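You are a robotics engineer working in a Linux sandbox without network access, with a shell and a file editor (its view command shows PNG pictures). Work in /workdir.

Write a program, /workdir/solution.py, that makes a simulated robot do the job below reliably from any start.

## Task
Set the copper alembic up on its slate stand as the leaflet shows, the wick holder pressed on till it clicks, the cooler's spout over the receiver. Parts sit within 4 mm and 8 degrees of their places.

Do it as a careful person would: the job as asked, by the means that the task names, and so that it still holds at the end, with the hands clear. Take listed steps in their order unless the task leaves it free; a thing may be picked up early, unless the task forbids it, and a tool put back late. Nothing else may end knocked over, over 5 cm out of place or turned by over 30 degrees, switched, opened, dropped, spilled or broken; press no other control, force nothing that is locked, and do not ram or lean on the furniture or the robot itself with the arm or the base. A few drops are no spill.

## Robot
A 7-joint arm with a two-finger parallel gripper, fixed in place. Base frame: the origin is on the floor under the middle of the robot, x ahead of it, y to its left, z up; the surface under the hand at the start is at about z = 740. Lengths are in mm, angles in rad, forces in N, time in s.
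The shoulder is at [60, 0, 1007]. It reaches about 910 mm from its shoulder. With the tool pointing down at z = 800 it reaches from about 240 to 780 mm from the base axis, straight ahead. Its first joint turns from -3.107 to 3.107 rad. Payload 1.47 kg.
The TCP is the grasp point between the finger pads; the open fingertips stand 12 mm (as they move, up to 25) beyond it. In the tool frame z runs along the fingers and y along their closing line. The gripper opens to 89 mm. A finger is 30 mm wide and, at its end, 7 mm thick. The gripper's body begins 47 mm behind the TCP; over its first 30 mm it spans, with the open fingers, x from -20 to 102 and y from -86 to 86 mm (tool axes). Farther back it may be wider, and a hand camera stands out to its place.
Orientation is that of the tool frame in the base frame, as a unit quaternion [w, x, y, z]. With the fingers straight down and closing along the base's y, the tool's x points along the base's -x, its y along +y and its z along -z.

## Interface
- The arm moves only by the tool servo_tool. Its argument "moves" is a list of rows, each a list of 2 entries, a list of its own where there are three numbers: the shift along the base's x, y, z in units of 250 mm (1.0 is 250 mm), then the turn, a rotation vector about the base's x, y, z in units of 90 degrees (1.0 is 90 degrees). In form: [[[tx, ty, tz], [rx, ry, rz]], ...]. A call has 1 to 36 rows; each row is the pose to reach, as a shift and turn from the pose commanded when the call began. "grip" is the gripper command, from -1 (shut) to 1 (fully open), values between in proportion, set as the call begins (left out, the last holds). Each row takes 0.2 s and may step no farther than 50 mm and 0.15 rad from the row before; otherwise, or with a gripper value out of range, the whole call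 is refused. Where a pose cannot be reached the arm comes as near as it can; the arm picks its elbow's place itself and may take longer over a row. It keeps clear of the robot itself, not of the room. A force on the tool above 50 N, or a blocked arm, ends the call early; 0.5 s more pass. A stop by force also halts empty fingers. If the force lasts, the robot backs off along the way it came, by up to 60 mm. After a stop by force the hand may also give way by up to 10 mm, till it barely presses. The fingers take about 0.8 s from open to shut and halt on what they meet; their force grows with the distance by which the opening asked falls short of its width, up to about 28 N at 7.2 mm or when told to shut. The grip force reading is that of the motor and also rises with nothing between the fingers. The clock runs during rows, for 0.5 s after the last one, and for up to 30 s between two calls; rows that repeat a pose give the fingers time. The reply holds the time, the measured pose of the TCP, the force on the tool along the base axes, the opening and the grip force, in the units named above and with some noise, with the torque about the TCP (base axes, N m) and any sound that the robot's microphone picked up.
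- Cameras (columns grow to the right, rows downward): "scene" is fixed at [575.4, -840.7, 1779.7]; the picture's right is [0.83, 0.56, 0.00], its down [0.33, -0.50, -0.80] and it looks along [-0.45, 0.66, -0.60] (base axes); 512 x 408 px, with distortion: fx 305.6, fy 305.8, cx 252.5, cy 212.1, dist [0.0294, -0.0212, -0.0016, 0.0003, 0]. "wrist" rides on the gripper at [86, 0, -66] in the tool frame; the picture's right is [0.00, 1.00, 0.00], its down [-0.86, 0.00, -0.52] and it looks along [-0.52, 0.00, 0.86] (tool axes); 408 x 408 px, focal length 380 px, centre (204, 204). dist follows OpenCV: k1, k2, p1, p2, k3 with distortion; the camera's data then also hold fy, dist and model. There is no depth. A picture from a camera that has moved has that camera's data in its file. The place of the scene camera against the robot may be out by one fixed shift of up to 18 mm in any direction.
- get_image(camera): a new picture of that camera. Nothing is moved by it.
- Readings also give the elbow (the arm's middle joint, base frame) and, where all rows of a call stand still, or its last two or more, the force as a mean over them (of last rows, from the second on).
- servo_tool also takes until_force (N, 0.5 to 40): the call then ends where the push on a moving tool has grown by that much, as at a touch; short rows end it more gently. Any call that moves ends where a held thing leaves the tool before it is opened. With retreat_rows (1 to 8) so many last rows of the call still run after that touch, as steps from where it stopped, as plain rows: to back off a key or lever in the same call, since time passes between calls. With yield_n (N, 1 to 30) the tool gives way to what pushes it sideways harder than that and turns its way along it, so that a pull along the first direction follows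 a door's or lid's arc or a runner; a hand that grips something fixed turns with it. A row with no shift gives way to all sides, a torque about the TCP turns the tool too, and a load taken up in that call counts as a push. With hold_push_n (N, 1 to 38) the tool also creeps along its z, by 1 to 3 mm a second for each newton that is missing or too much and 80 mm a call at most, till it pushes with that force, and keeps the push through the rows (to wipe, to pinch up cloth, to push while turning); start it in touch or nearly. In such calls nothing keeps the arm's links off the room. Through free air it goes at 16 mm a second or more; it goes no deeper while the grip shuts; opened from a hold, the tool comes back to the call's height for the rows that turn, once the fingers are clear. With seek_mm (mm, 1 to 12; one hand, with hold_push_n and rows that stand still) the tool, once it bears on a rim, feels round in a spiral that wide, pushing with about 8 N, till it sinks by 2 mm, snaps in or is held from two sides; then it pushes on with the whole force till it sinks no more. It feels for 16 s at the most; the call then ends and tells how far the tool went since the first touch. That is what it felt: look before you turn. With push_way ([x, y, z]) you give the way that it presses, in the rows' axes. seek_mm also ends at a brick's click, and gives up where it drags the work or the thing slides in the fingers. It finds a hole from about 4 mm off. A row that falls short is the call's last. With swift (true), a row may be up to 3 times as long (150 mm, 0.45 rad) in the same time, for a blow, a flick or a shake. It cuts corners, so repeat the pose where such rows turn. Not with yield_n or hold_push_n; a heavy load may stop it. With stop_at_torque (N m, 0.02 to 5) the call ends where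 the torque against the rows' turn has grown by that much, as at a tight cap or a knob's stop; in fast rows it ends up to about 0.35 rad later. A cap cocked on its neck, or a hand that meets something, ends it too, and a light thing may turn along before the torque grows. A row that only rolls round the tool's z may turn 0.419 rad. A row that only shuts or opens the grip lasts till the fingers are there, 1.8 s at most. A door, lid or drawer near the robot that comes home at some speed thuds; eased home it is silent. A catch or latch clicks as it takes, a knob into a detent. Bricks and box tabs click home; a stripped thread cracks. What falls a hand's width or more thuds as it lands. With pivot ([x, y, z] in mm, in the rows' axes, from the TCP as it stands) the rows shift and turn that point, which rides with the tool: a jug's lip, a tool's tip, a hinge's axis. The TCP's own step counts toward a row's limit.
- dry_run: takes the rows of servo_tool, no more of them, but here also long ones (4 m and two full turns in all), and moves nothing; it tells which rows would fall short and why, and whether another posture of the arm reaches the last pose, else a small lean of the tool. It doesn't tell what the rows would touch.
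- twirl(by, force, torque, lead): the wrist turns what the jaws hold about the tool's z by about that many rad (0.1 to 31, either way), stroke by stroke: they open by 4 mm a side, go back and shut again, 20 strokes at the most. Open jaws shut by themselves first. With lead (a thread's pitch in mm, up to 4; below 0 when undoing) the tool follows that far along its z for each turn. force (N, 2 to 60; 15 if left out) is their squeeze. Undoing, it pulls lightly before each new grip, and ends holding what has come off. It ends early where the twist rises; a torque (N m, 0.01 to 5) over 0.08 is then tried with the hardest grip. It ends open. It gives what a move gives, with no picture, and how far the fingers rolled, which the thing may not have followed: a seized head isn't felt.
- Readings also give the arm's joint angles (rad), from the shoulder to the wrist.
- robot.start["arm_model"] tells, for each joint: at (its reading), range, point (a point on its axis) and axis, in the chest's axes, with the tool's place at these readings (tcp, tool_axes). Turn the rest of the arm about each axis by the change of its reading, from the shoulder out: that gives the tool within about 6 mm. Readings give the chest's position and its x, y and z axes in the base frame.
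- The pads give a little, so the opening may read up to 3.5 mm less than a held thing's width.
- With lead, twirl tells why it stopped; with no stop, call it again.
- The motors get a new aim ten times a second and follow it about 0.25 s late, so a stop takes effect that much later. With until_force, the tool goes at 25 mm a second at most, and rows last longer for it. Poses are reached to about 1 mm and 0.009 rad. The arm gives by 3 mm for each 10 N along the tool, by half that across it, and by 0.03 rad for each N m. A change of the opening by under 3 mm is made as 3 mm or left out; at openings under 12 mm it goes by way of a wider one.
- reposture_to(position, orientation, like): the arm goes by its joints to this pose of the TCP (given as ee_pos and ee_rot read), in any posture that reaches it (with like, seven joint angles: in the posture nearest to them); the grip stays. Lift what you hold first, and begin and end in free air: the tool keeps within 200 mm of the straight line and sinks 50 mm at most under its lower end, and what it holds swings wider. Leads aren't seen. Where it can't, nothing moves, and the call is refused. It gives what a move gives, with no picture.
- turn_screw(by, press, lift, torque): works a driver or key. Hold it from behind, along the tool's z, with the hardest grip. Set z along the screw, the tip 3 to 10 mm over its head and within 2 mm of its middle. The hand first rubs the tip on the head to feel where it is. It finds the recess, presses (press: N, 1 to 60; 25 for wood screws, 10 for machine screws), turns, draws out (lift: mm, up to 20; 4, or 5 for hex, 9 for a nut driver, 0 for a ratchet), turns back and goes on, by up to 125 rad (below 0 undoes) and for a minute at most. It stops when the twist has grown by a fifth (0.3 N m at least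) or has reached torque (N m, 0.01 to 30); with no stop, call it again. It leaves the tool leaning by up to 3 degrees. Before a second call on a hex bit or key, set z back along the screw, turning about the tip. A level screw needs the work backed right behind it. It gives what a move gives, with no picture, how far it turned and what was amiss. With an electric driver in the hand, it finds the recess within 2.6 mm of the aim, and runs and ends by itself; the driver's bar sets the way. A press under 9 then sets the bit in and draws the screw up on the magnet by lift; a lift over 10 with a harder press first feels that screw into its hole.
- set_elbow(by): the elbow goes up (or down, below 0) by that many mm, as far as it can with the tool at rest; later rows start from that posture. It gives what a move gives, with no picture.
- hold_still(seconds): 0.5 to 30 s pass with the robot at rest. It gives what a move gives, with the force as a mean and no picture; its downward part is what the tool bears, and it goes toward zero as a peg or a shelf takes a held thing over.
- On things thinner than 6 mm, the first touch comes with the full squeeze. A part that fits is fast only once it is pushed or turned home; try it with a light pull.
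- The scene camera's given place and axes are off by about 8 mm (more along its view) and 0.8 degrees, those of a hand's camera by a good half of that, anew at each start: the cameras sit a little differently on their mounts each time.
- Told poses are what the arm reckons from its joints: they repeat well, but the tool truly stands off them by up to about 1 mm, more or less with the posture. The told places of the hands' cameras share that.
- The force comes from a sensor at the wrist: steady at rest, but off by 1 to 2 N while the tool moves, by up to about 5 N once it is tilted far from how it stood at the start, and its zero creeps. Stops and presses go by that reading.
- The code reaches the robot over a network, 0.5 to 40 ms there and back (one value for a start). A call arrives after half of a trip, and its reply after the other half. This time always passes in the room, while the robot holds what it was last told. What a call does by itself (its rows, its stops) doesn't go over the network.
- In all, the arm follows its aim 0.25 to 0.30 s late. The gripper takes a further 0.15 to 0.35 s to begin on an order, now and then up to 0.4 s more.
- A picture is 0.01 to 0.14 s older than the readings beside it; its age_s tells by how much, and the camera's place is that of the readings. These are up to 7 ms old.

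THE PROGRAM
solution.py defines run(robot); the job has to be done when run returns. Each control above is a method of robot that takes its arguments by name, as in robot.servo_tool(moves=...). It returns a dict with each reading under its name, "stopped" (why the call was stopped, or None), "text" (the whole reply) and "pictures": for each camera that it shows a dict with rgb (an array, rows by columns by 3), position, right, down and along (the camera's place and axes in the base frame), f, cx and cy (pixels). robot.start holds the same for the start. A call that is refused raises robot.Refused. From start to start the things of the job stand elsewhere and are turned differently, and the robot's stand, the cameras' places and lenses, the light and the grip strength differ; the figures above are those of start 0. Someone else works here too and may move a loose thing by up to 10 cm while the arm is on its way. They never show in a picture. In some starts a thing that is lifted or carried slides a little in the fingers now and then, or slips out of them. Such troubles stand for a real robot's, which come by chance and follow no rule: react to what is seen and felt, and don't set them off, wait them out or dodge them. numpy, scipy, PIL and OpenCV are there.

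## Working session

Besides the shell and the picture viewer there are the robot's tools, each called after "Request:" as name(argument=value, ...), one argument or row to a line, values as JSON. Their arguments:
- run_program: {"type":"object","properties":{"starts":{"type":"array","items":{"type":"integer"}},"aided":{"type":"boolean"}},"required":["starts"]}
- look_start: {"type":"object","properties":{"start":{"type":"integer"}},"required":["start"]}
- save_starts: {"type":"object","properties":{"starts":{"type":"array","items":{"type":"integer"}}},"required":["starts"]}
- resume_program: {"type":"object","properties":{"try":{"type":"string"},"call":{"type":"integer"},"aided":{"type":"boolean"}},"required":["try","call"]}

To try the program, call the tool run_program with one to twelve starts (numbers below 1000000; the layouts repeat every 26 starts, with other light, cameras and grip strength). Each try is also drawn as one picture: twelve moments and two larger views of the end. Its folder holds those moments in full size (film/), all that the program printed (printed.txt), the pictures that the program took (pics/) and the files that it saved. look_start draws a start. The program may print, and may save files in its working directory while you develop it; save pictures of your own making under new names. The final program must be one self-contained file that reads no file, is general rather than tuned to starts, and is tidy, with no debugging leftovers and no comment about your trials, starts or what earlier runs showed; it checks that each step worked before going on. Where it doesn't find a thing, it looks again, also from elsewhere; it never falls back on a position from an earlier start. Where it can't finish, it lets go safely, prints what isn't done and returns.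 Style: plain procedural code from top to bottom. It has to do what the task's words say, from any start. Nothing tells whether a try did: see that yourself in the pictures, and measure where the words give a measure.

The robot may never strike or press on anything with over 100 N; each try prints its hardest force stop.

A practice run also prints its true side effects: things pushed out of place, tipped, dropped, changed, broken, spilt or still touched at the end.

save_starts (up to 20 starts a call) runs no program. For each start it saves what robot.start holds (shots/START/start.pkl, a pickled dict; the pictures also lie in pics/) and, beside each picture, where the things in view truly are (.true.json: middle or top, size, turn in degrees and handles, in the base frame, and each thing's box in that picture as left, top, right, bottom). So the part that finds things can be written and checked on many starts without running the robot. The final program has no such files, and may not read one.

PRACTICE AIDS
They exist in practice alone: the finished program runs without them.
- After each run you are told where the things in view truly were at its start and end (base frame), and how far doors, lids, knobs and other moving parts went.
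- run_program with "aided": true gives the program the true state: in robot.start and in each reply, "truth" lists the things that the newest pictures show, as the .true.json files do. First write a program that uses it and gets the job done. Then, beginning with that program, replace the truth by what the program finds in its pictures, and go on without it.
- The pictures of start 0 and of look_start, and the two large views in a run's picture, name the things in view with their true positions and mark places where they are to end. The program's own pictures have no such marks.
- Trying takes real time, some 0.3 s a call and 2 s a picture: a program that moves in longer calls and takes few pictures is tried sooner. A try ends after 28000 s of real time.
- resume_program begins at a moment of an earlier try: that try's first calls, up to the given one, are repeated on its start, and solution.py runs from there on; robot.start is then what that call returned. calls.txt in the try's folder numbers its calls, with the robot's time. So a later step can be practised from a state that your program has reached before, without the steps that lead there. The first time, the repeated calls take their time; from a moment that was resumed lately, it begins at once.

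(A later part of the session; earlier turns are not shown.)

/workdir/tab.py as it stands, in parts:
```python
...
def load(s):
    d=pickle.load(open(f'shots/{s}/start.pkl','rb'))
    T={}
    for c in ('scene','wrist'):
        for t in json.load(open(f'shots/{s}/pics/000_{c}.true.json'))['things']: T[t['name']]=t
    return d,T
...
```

View /workdir/v/m1.png

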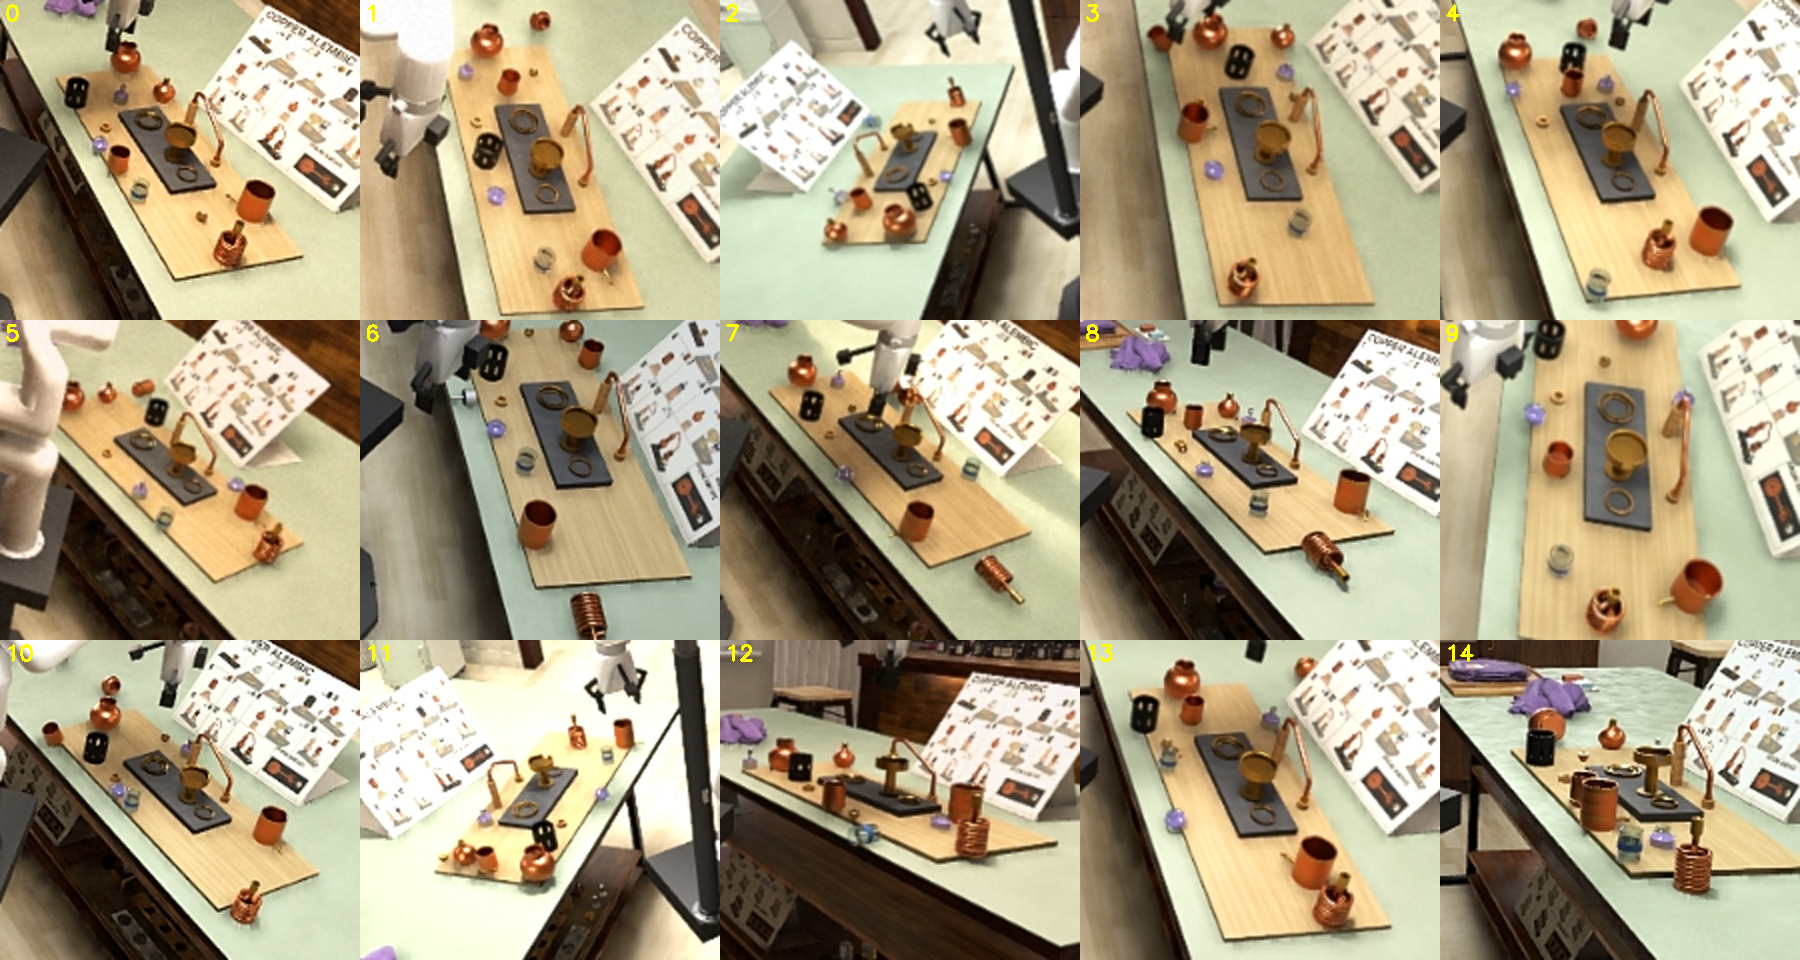

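```bash
cd /workdir; cat > base.py <<'E'
import numpy as np, cv2, pickle, os, time
from scipy.spatial.transform import Rotation as Rot
S={}
def note(r):
    S['r']=r
    S['p']=np.array(r['ee_pos'],float); q=r['ee_rot']; S['R']=Rot.from_quat([q[1],q[2],q[3],q[0]]).as_matrix()
    return r
def rows_to(p,R,step=45,rstep=0.14):
    p0,R0=S['cp'],S['cR']
    d=np.array(p,float)-p0; rv=Rot.from_matrix(R@R0.T).as_rotvec()
    n=int(max(1,np.ceil(np.linalg.norm(d)/step),np.ceil(np.linalg.norm(rv)/rstep)))
    return [[list(map(float,d*k/n/250)),list(map(float,rv*k/n/(np.pi/2)))] for k in range(1,n+1)]
def go(robot,p,R=None,step=45,**kw):
    if R is None: R=S['cR']
    rows=rows_to(p,R,step)
    r=note(robot.servo_tool(moves=rows,**kw))
    if r['stopped']: print('STOP',r['text']); S['cp'],S['cR']=S['p'].copy(),S['R'].copy()
    else: S['cp'],S['cR']=np.array(p,float),R
    return r
def down(az):
    x=np.array([np.cos(az),np.sin(az),0]); z=np.array([0,0,-1.]); return np.c_[x,np.cross(z,x),z]
CP=np.array([86,0,-66.]); CR=np.array([[0,1,0],[-0.855,0,-0.518],[-0.518,0,0.855]]).T
def campose(pos,target,up=(0,0,1)):
    a=np.array(target,float)-pos; a/=np.linalg.norm(a); r=np.cross(a,up); r/=np.linalg.norm(r); d=np.cross(a,r)
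    R=np.c_[r,d,a]@CR.T
    u,_,vt=np.linalg.svd(R); R=u@vt
    return pos-R@CP,R
def init(robot):
    note(robot.start); S['cp'],S['cR']=S['p'].copy(),S['R'].copy()
E
cat base.py > solution.py; cat >> solution.py <<'E'
def run(robot):
    init(robot)
    print(os.getcwd(), os.listdir('.'), os.path.exists('/workdir/base.py'), os.cpu_count())
    print(robot.start.get('truth'))
    c=np.array([725,523,873.]); yaw=np.radians(-47)
    u=np.array([np.cos(yaw),np.sin(yaw),0]); b=np.array([-np.sin(yaw),np.cos(yaw),0])
    t=np.radians(62); v=b*np.cos(t)+np.array([0,0,np.sin(t)]); n=np.cross(u,v)
    c=c-b*25
    go(robot,S['cp']+[0,0,30])
    for (i,j,dist) in [(0,0,450),(-140,70,230),(0,70,230),(140,70,230),(140,-70,230),(0,-70,230),(-140,-70,230)]:
        tg=c+u*i+v*j
        nn=n+np.array([0,0,0.25]); nn/=np.linalg.norm(nn)
        p,R=campose(tg+nn*dist,tg-v*20)
        r=go(robot,p,R); print(p,r['text'])
        r=robot.get_image(camera='wrist'); print(r['text'])
E
```

```text
(no output)
```

Request:
run_program(
  starts=[4],
  aided=true,
)

```text
start 4: the program ran to its end; ended at 16 s after 15 calls; force stops 1, the hardest at 63 N; side effects: alembic pipe is still touched; picture: runs/004_start4/film.png
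truly, at the start (base frame, mm): glass spirit burner middle [219.0, 325.0, 768.0], turned 158.0 degrees; slotted iron stove middle [285.0, 491.0, 784.0], turned -76.0 degrees; round copper boiler middle [163.0, 423.0, 793.0], turned -90.0 degrees; copper herb column middle [328.0, 407.0, 781.0], turned -45.0 degrees; packed herb insert middle [385.0, 470.0, 778.0], turned -45.0 degrees; copper onion dome middle [237.0, 664.0, 762.0], turned 46.0 degrees; blue banded receiver middle [614.0, -51.0, 777.0], turned -110.0 degrees; spouted copper cooler middle [722.0, 187.0, 789.0], turned 99.0 degrees; copper cooling coil middle [666.0, 82.0, 804.0], turned -112.0 degrees; swan neck pipe middle [544.0, 339.0, 817.0], turned -45.0 degrees; brass wick holder middle [435.0, 442.0, 763.0], turned -137.0 degrees; slate alembic stand middle [474.0, 276.0, 801.0], turned -45.0 degrees; alembic parts board middle [467.0, 269.0, 789.0], turned -45.0 degrees; alembic leaflet middle [725.0, 523.0, 873.0], turned -47.0 degrees
truly, at the end (base frame, mm): glass spirit burner middle [217.0, 327.0, 768.0], turned 158.0 degrees; round copper boiler middle [161.0, 424.0, 793.0], turned -90.0 degrees; copper onion dome middle [237.0, 664.0, 762.0], turned 46.0 degrees; blue banded receiver middle [613.0, -49.0, 777.0], turned -110.0 degrees; spouted copper cooler middle [721.0, 189.0, 789.0], turned 99.0 degrees; copper cooling coil middle [665.0, 84.0, 804.0], turned -112.0 degrees; swan neck pipe middle [542.0, 342.0, 817.0], turned -44.0 degrees; alembic leaflet middle [725.0, 523.0, 873.0], turned -47.0 degrees; slate alembic stand middle [471.0, 278.0, 801.0], turned -45.0 degrees; alembic parts board middle [465.0, 271.0, 789.0], turned -45.0 degrees
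2825242] clock: 14.0
ee_pos: [680.7, 290.9, 858.3]
ee_rot: [-0.229, 0.725, 0.285, 0.583]
wrist_force: [-1.2, -0.5, -1.8]
moment: [0.24, -0.17, -0.04]
opening: 88.9
grasp_force: 0.0
joint angles: [-1.934, -0.911, 2.183, 2.011, 2.765, 1.105, -2.292]
elbow: [189.1, 219.0, 1162.9]
joints allow a turn about the tool's z of: [5.76, -1.222]
chest position: [-0.2, -0.1, 1007.0]
chest axes: [[1.0, 0.0, 0.0], [0.0, 1.0, 0.0], [0.0, 0.0, 1.0]]
taken
[585.46496854 392.88147812 858.02825242] clock: 15.3
ee_pos: [607.8, 369.5, 875.6]
ee_rot: [-0.234, 0.728, 0.289, 0.576]
wrist_force: [27.4, -21.1, 17.8]
moment: [0.01, 1.16, 2.07]
opening: 88.9
grasp_force: 0.1
joint angles: [-1.682, -0.77, 2.178, 2.107, 2.869, 0.927, -2.388]
elbow: [128.1, 219.0, 1197.0]
joints allow a turn about the tool's z of: [5.934, -1.047]
chest position: [0.4, -0.8, 1007.1]
chest axes: [[1.0, 0.0, -0.0004], [0.0, 1.0, 0.0008], [0.0004, -0.0008, 1.0]]
taken
STOP clock: 16.3
ee_pos: [599.2, 376.5, 879.9]
ee_rot: [-0.239, 0.734, 0.285, 0.568]
wrist_force: [0.5, -1.0, -2.9]
moment: [0.36, -0.23, 0.14]
opening: 88.9
grasp_force: 0.1
joint angles: [-1.747, -0.668, 2.271, 2.107, 2.848, 0.869, -2.461]
elbow: [135.8, 198.0, 1216.0]
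out of reach, approached as far as the arm can: row 2 (row 2: joint 5 at its end (1 is at the shoulder); short by 31.0 mm and 0.0 rad)
joints allow a turn about the tool's z of: [5.934, -1.396]
chest position: [0.1, 0.2, 1007.0]
chest axes: [[1.0, 0.0003, -0.0002], [-0.0003, 1.0, 0.0], [0.0002, 0.0, 1.0]]
stops so far: 1, the hardest at 63 N
stopped in row 2: the force on the tool passed its limit at 63 N (the readings are from after the stop); the commanded pose is now the measured one
[489.98519813 495.27099634 858.02825242] clock: 16.3
ee_pos: [599.2, 376.5, 879.9]
ee_rot: [-0.239, 0.734, 0.285, 0.568]
wrist_force: [0.5, -1.0, -2.9]
moment: [0.36, -0.23, 0.14]
opening: 88.9
grasp_force: 0.1
joint angles: [-1.747, -0.668, 2.271, 2.107, 2.848, 0.869, -2.461]
elbow: [135.8, 198.0, 1216.0]
out of reach, approached as far as the arm can: row 2 (row 2: joint 5 at its end (1 is at the shoulder); short by 31.0 mm and 0.0 rad)
joints allow a turn about the tool's z of: [5.934, -1.396]
chest position: [0.1, 0.2, 1007.0]
chest axes: [[1.0, 0.0003, -0.0002], [-0.0003, 1.0, 0.0], [0.0002, 0.0, 1.0]]
stops so far: 1, the hardest at 63 N
stopped in row 2: the force on the tool passed its limit at 63 N (the readings are from after the stop); the commanded pose is now the measured one
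taken
```

```bash
cd /workdir; ls -R runs/004_start4; head -c 1500 runs/004_start4/printed.txt; cat runs/004_start4/calls.txt | cut -c1-200; python3 -c "
import cv2,glob,numpy as np
f=sorted(glob.glob('runs/004_start4/pics/*wrist.png')); print(f)
im=[cv2.resize(cv2.imread(x),None,fx=2,fy=2,interpolation=cv2.INTER_CUBIC) for x in f]
cv2.imwrite('v/a.png',np.vstack([np.hstack(im[0:2]),np.hstack(im[2:4])]))
cv2.imwrite('v/b.png',np.vstack([np.hstack(im[-4:-2]),np.hstack(im[-2:])]))
"
```

```text
runs/004_start4:
calls.txt
film
film.png
pics
printed.txt
solution.py

runs/004_start4/film:
00_0s.png
01_0s.png
02_5s.png
03_5s.png
04_5s.png
05_5s.png
06_13s.png
07_13s.png
08_13s.png
09_13s.png
10_16s.png
11_16s.png

runs/004_start4/pics:
000_scene.json
000_scene.png
000_wrist.json
000_wrist.png
004_wrist.json
004_wrist.png
006_wrist.json
006_wrist.png
008_wrist.json
008_wrist.png
011_wrist.json
011_wrist.png
013_wrist.json
013_wrist.png
015_wrist.json
015_wrist.png
017_wrist.json
017_wrist.png
/workdir/runs/004_start4 ['.link', 'solution.py', 'printed.txt', 'pics'] True 2
[{'name': 'glass spirit burner', 'centre': [219.0, 325.0, 768.0], 'size': [40.0, 40.0, 32.0], 'yaw': 158.0, 'tilt': 0, 'foot_top_z': [752.0, 784.0]}, {'name': 'slotted iron stove', 'centre': [285.0, 491.0, 784.0], 'size': [56.0, 56.0, 64.0], 'yaw': -76.0, 'tilt': 0, 'foot_top_z': [752.0, 816.0]}, {'name': 'round copper boiler', 'centre': [163.0, 423.0, 793.0], 'size': [86.0, 86.0, 82.0], 'yaw': -90.0, 'tilt': 0, 'foot_top_z': [752.0, 834.0]}, {'name': 'copper herb column', 'centre': [328.0, 407.0, 781.0], 'size': [50.0, 50.0, 58.0], 'yaw': -45.0, 'tilt': 0, 'foot_top_z': [752.0, 810.0]}, {'name': 'packed herb insert', 'centre': [385.0, 470.0, 778.0], 'size': [38.0, 38.0, 52.0], 'yaw': -45.0, 'tilt': 0, 'foot_top_z':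 [752.0, 804.0]}, {'name': 'copper onion dome', 'centre': [237.0, 664.0, 762.0], 'size': [57.0, 56.0, 66.0], 'yaw': 46.0, 'tilt': 119, 'foot_top_z': [722.0, 803.0]}, {'name': 'blue banded receiver', 'centre': [614.0, -51.0, 777.0], 'size': [36.0, 36.0, 50.0], 'yaw': -110.0, 'tilt': 0, 'foot_top_z': [752.0, 802.0]}, {'name': 'spouted copper cooler', 'centre': [722.0, 187.0, 789.0], 'size': [88.0, 58.0, 74.0], 'yaw': 99.0, 'tilt': 0, 'foot_top_z': [752.0, 826.0]}, {'name': 'copper cooling coil', 'centre': [666.0, 82.0, 804.0], 'size': [50.0, 50.0, 104.0], 'yaw': -112.0, 'tilt': 0, 'foot_top_z': [752.0, 856.0]}, {'name': 'swan neck pipe', 'centre': [544.0, 339.0, 817.0], 'size': [144.0, 141 0.9 s servo_tool
2 5.5 s servo_tool
3 5.5 s get_image
4 8.3 s servo_tool
5 8.3 s get_image
6 10.4 s servo_tool
7 10.4 s get_image
8 12.6 s servo_tool
9 12.6 s get_image
10 14.0 s servo_tool
11 14.0 s get_image
12 15.3 s servo_tool
13 15.3 s get_image
14 16.3 s servo_tool
15 16.3 s get_image
['runs/004_start4/pics/000_wrist.png', 'runs/004_start4/pics/004_wrist.png', 'runs/004_start4/pics/006_wrist.png', 'runs/004_start4/pics/008_wrist.png', 'runs/004_start4/pics/011_wrist.png', 'runs/004_start4/pics/013_wrist.png', 'runs/004_start4/pics/015_wrist.png', 'runs/004_start4/pics/017_wrist.png']
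```

View /workdir/v/a.png

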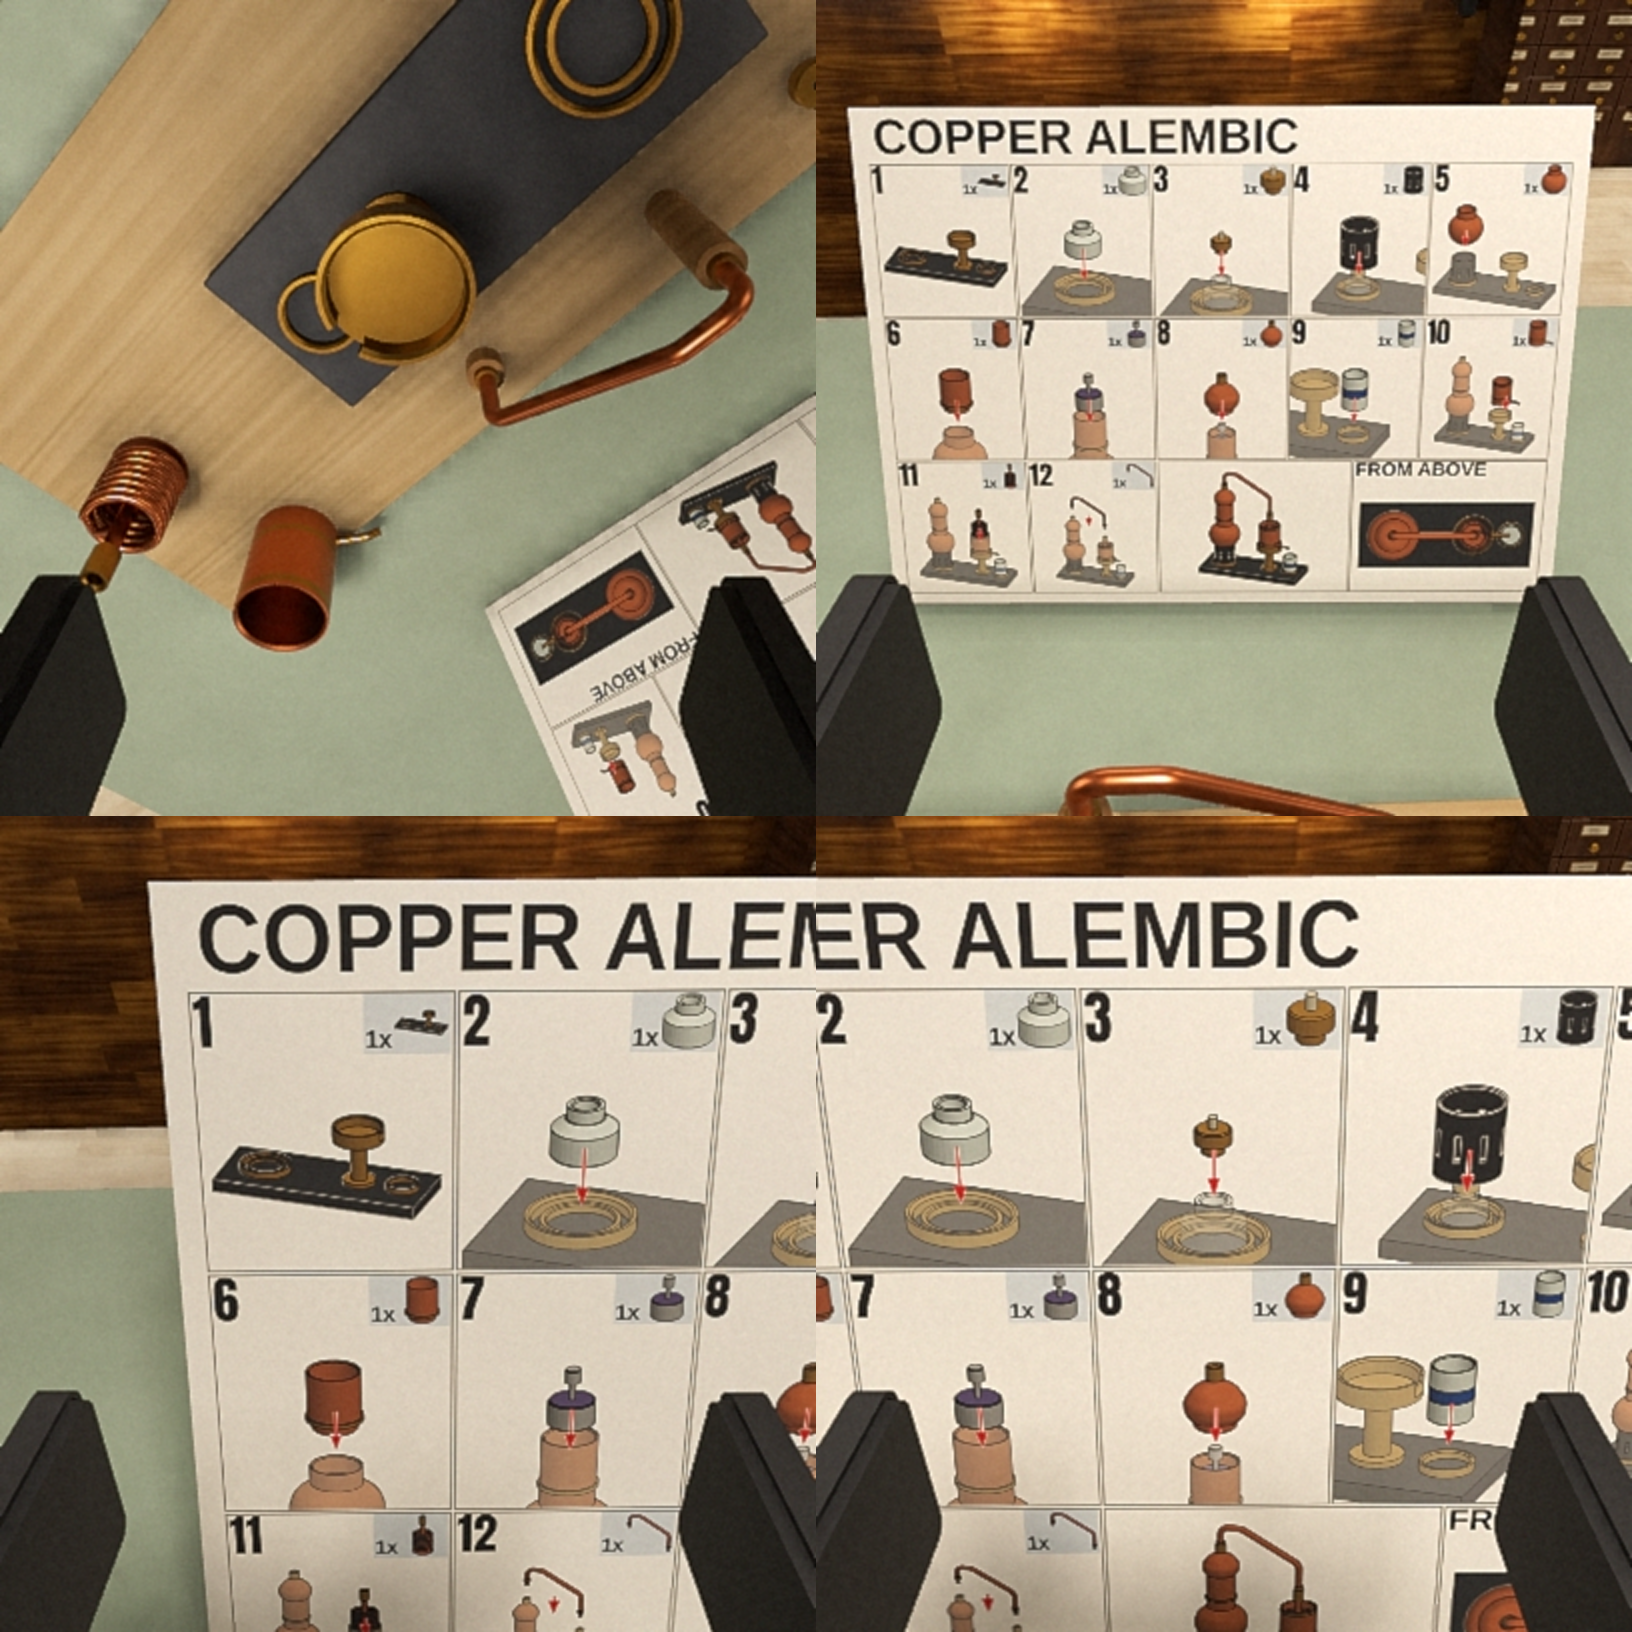

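View /workdir/runs/004_start4/film.png

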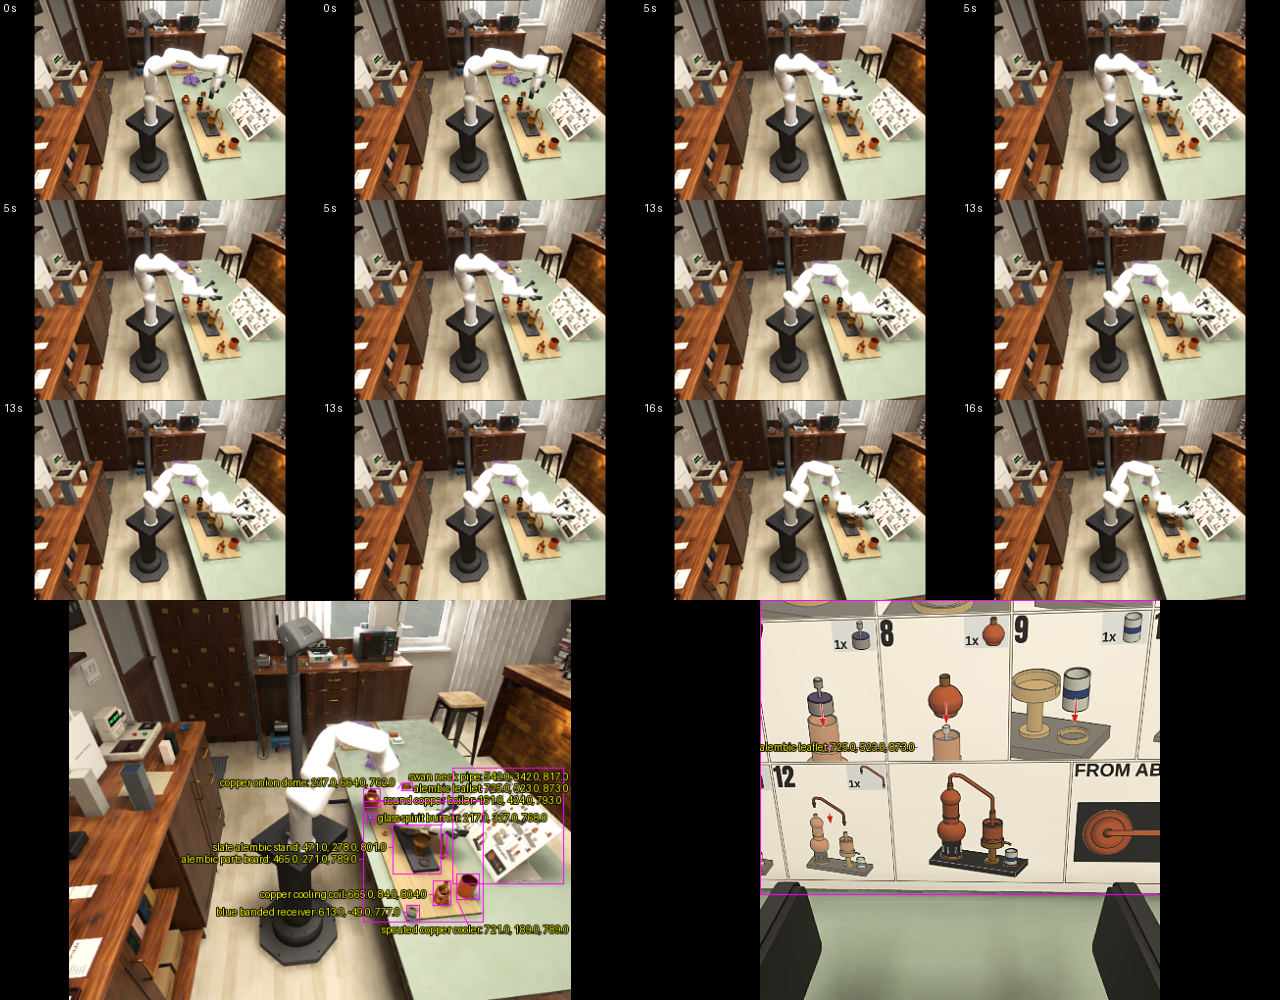

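View /workdir/v/b.png

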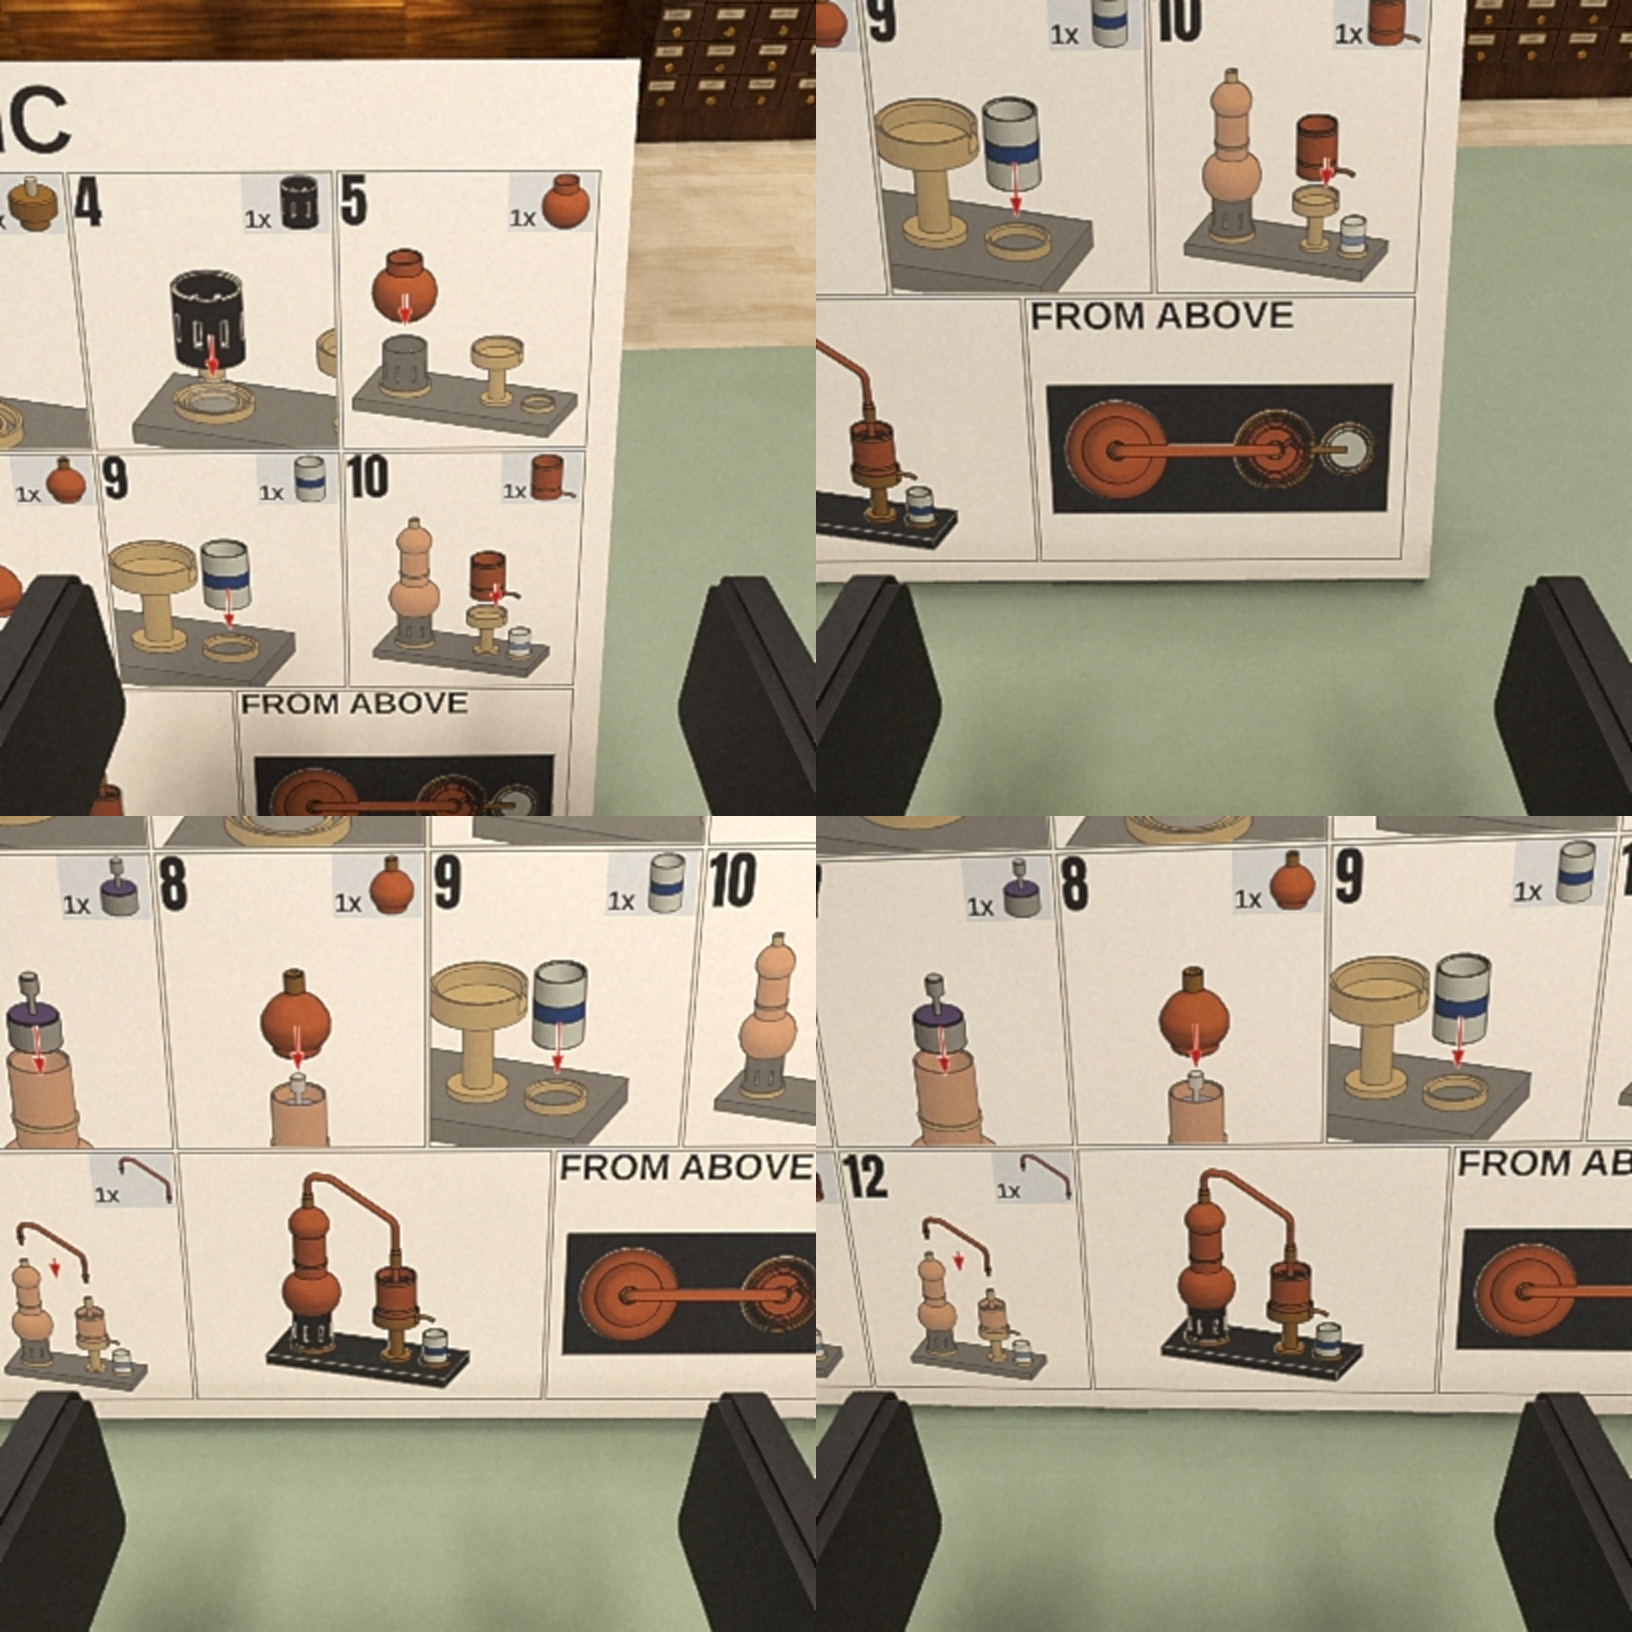

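```bash
cd /workdir; cat base.py > solution.py; cat >> solution.py <<'E'
def snap(robot,name,log):
    r=robot.get_image(camera='wrist')
    log.append((name,r))
def run(robot):
    init(robot)
    T={t['name'].split()[-1]:t for t in robot.start['truth']}
    log=[('start',robot.start)]
    for nm in ['burner','stove','insert','boiler','dome','column','receiver','holder','cooler','coil','pipe','stand']:
        t=T[nm]; c=np.array(t['centre'])
        a0=np.arctan2(c[1],c[0])
        for k,(az,el,dist) in enumerate([(a0+np.pi,90,0),(a0+np.pi-0.9,59,0),(a0+np.pi+0.9,59,0)]):
            R=down(az)
            if el==90:
                R=Rot.from_rotvec(R[:,1]*np.radians(31.2)).as_matrix()@R
            al=(R@CR)[:,2]
            dist=175+t['size'][2]/2 if nm not in('stand','pipe') else 300
            while True:
                p=c-al*dist-R@CP
                if p[2]>905: break
                dist+=5
            go(robot,[S['cp'][0],S['cp'][1],max(S['cp'][2],930)])
            go(robot,[p[0],p[1],max(p[2],930)],R)
            go(robot,p,R)
            snap(robot,nm,log)
    pickle.dump(log,open('log.pkl','wb'))
E
```

```text
(no output)
```

Request:
run_program(
  starts=[0],
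  aided=true,
)

```text
start 0: the program ran to its end; ended at 146 s after 144 calls; force stops 0; side effects: none; picture: runs/005_start0/film.png
truly, at the start (base frame, mm): glass spirit burner middle [271.0, 270.0, 768.0], turned -122.0 degrees; slotted iron stove middle [150.0, 402.0, 784.0], turned -57.0 degrees; round copper boiler middle [202.0, 621.0, 793.0], turned -102.0 degrees; copper herb column middle [334.0, 222.0, 781.0], turned 41.0 degrees; packed herb insert middle [248.0, 472.0, 778.0], turned -10.0 degrees; copper onion dome middle [338.0, 542.0, 785.0], turned -136.0 degrees; blue banded receiver middle [406.0, 160.0, 777.0], turned -46.0 degrees; spouted copper cooler middle [607.0, 259.0, 789.0], turned 160.0 degrees; copper cooling coil middle [606.0, 106.0, 804.0], turned 87.0 degrees; swan neck pipe middle [474.0, 410.0, 817.0], turned -45.0 degrees; brass wick holder middle [537.0, 176.0, 763.0], turned 96.0 degrees; slate alembic stand middle [403.0, 347.0, 801.0], turned -45.0 degrees; alembic parts board middle [396.0, 340.0, 789.0], turned -45.0 degrees
truly, at the end (base frame, mm): glass spirit burner middle [271.0, 270.0, 768.0], turned -122.0 degrees; copper herb column middle [334.0, 222.0, 781.0], turned 41.0 degrees; packed herb insert middle [248.0, 472.0, 778.0], turned -10.0 degrees; copper onion dome middle [338.0, 542.0, 785.0], turned -136.0 degrees; blue banded receiver middle [406.0, 160.0, 777.0], turned -46.0 degrees; spouted copper cooler middle [607.0, 259.0, 789.0], turned 160.0 degrees; copper cooling coil middle [606.0, 106.0, 804.0], turned 87.0 degrees; swan neck pipe middle [474.0, 410.0, 817.0], turned -45.0 degrees; brass wick holder middle [537.0, 176.0, 763.0], turned 96.0 degrees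; slate alembic stand middle [403.0, 347.0, 801.0], turned -45.0 degrees; alembic parts board middle [396.0, 340.0, 789.0], turned -45.0 degrees
```

```bash
cd /workdir; python3 -c "
import pickle,cv2,numpy as np
L=pickle.load(open('runs/005_start0/log.pkl','rb'))[1:]
print(L[0][1].keys()); print(L[0][1]['text'])
im=[cv2.resize(r['pictures']['wrist']['rgb'][84:324,84:324,::-1] if n not in ('pipe','stand') else r['pictures']['wrist']['rgb'][:,:,::-1],(600,600),interpolation=cv2.INTER_CUBIC) for n,r in L]
for k in range(4):
    cv2.imwrite(f'v/p{k}.png',np.vstack([np.hstack(im[k*9+i*3:k*9+i*3+3]) for i in range(3)]))
"
```

```text
dict_keys(['stopped', 'text', 'taken', 'truth', 'pictures'])
taken
```

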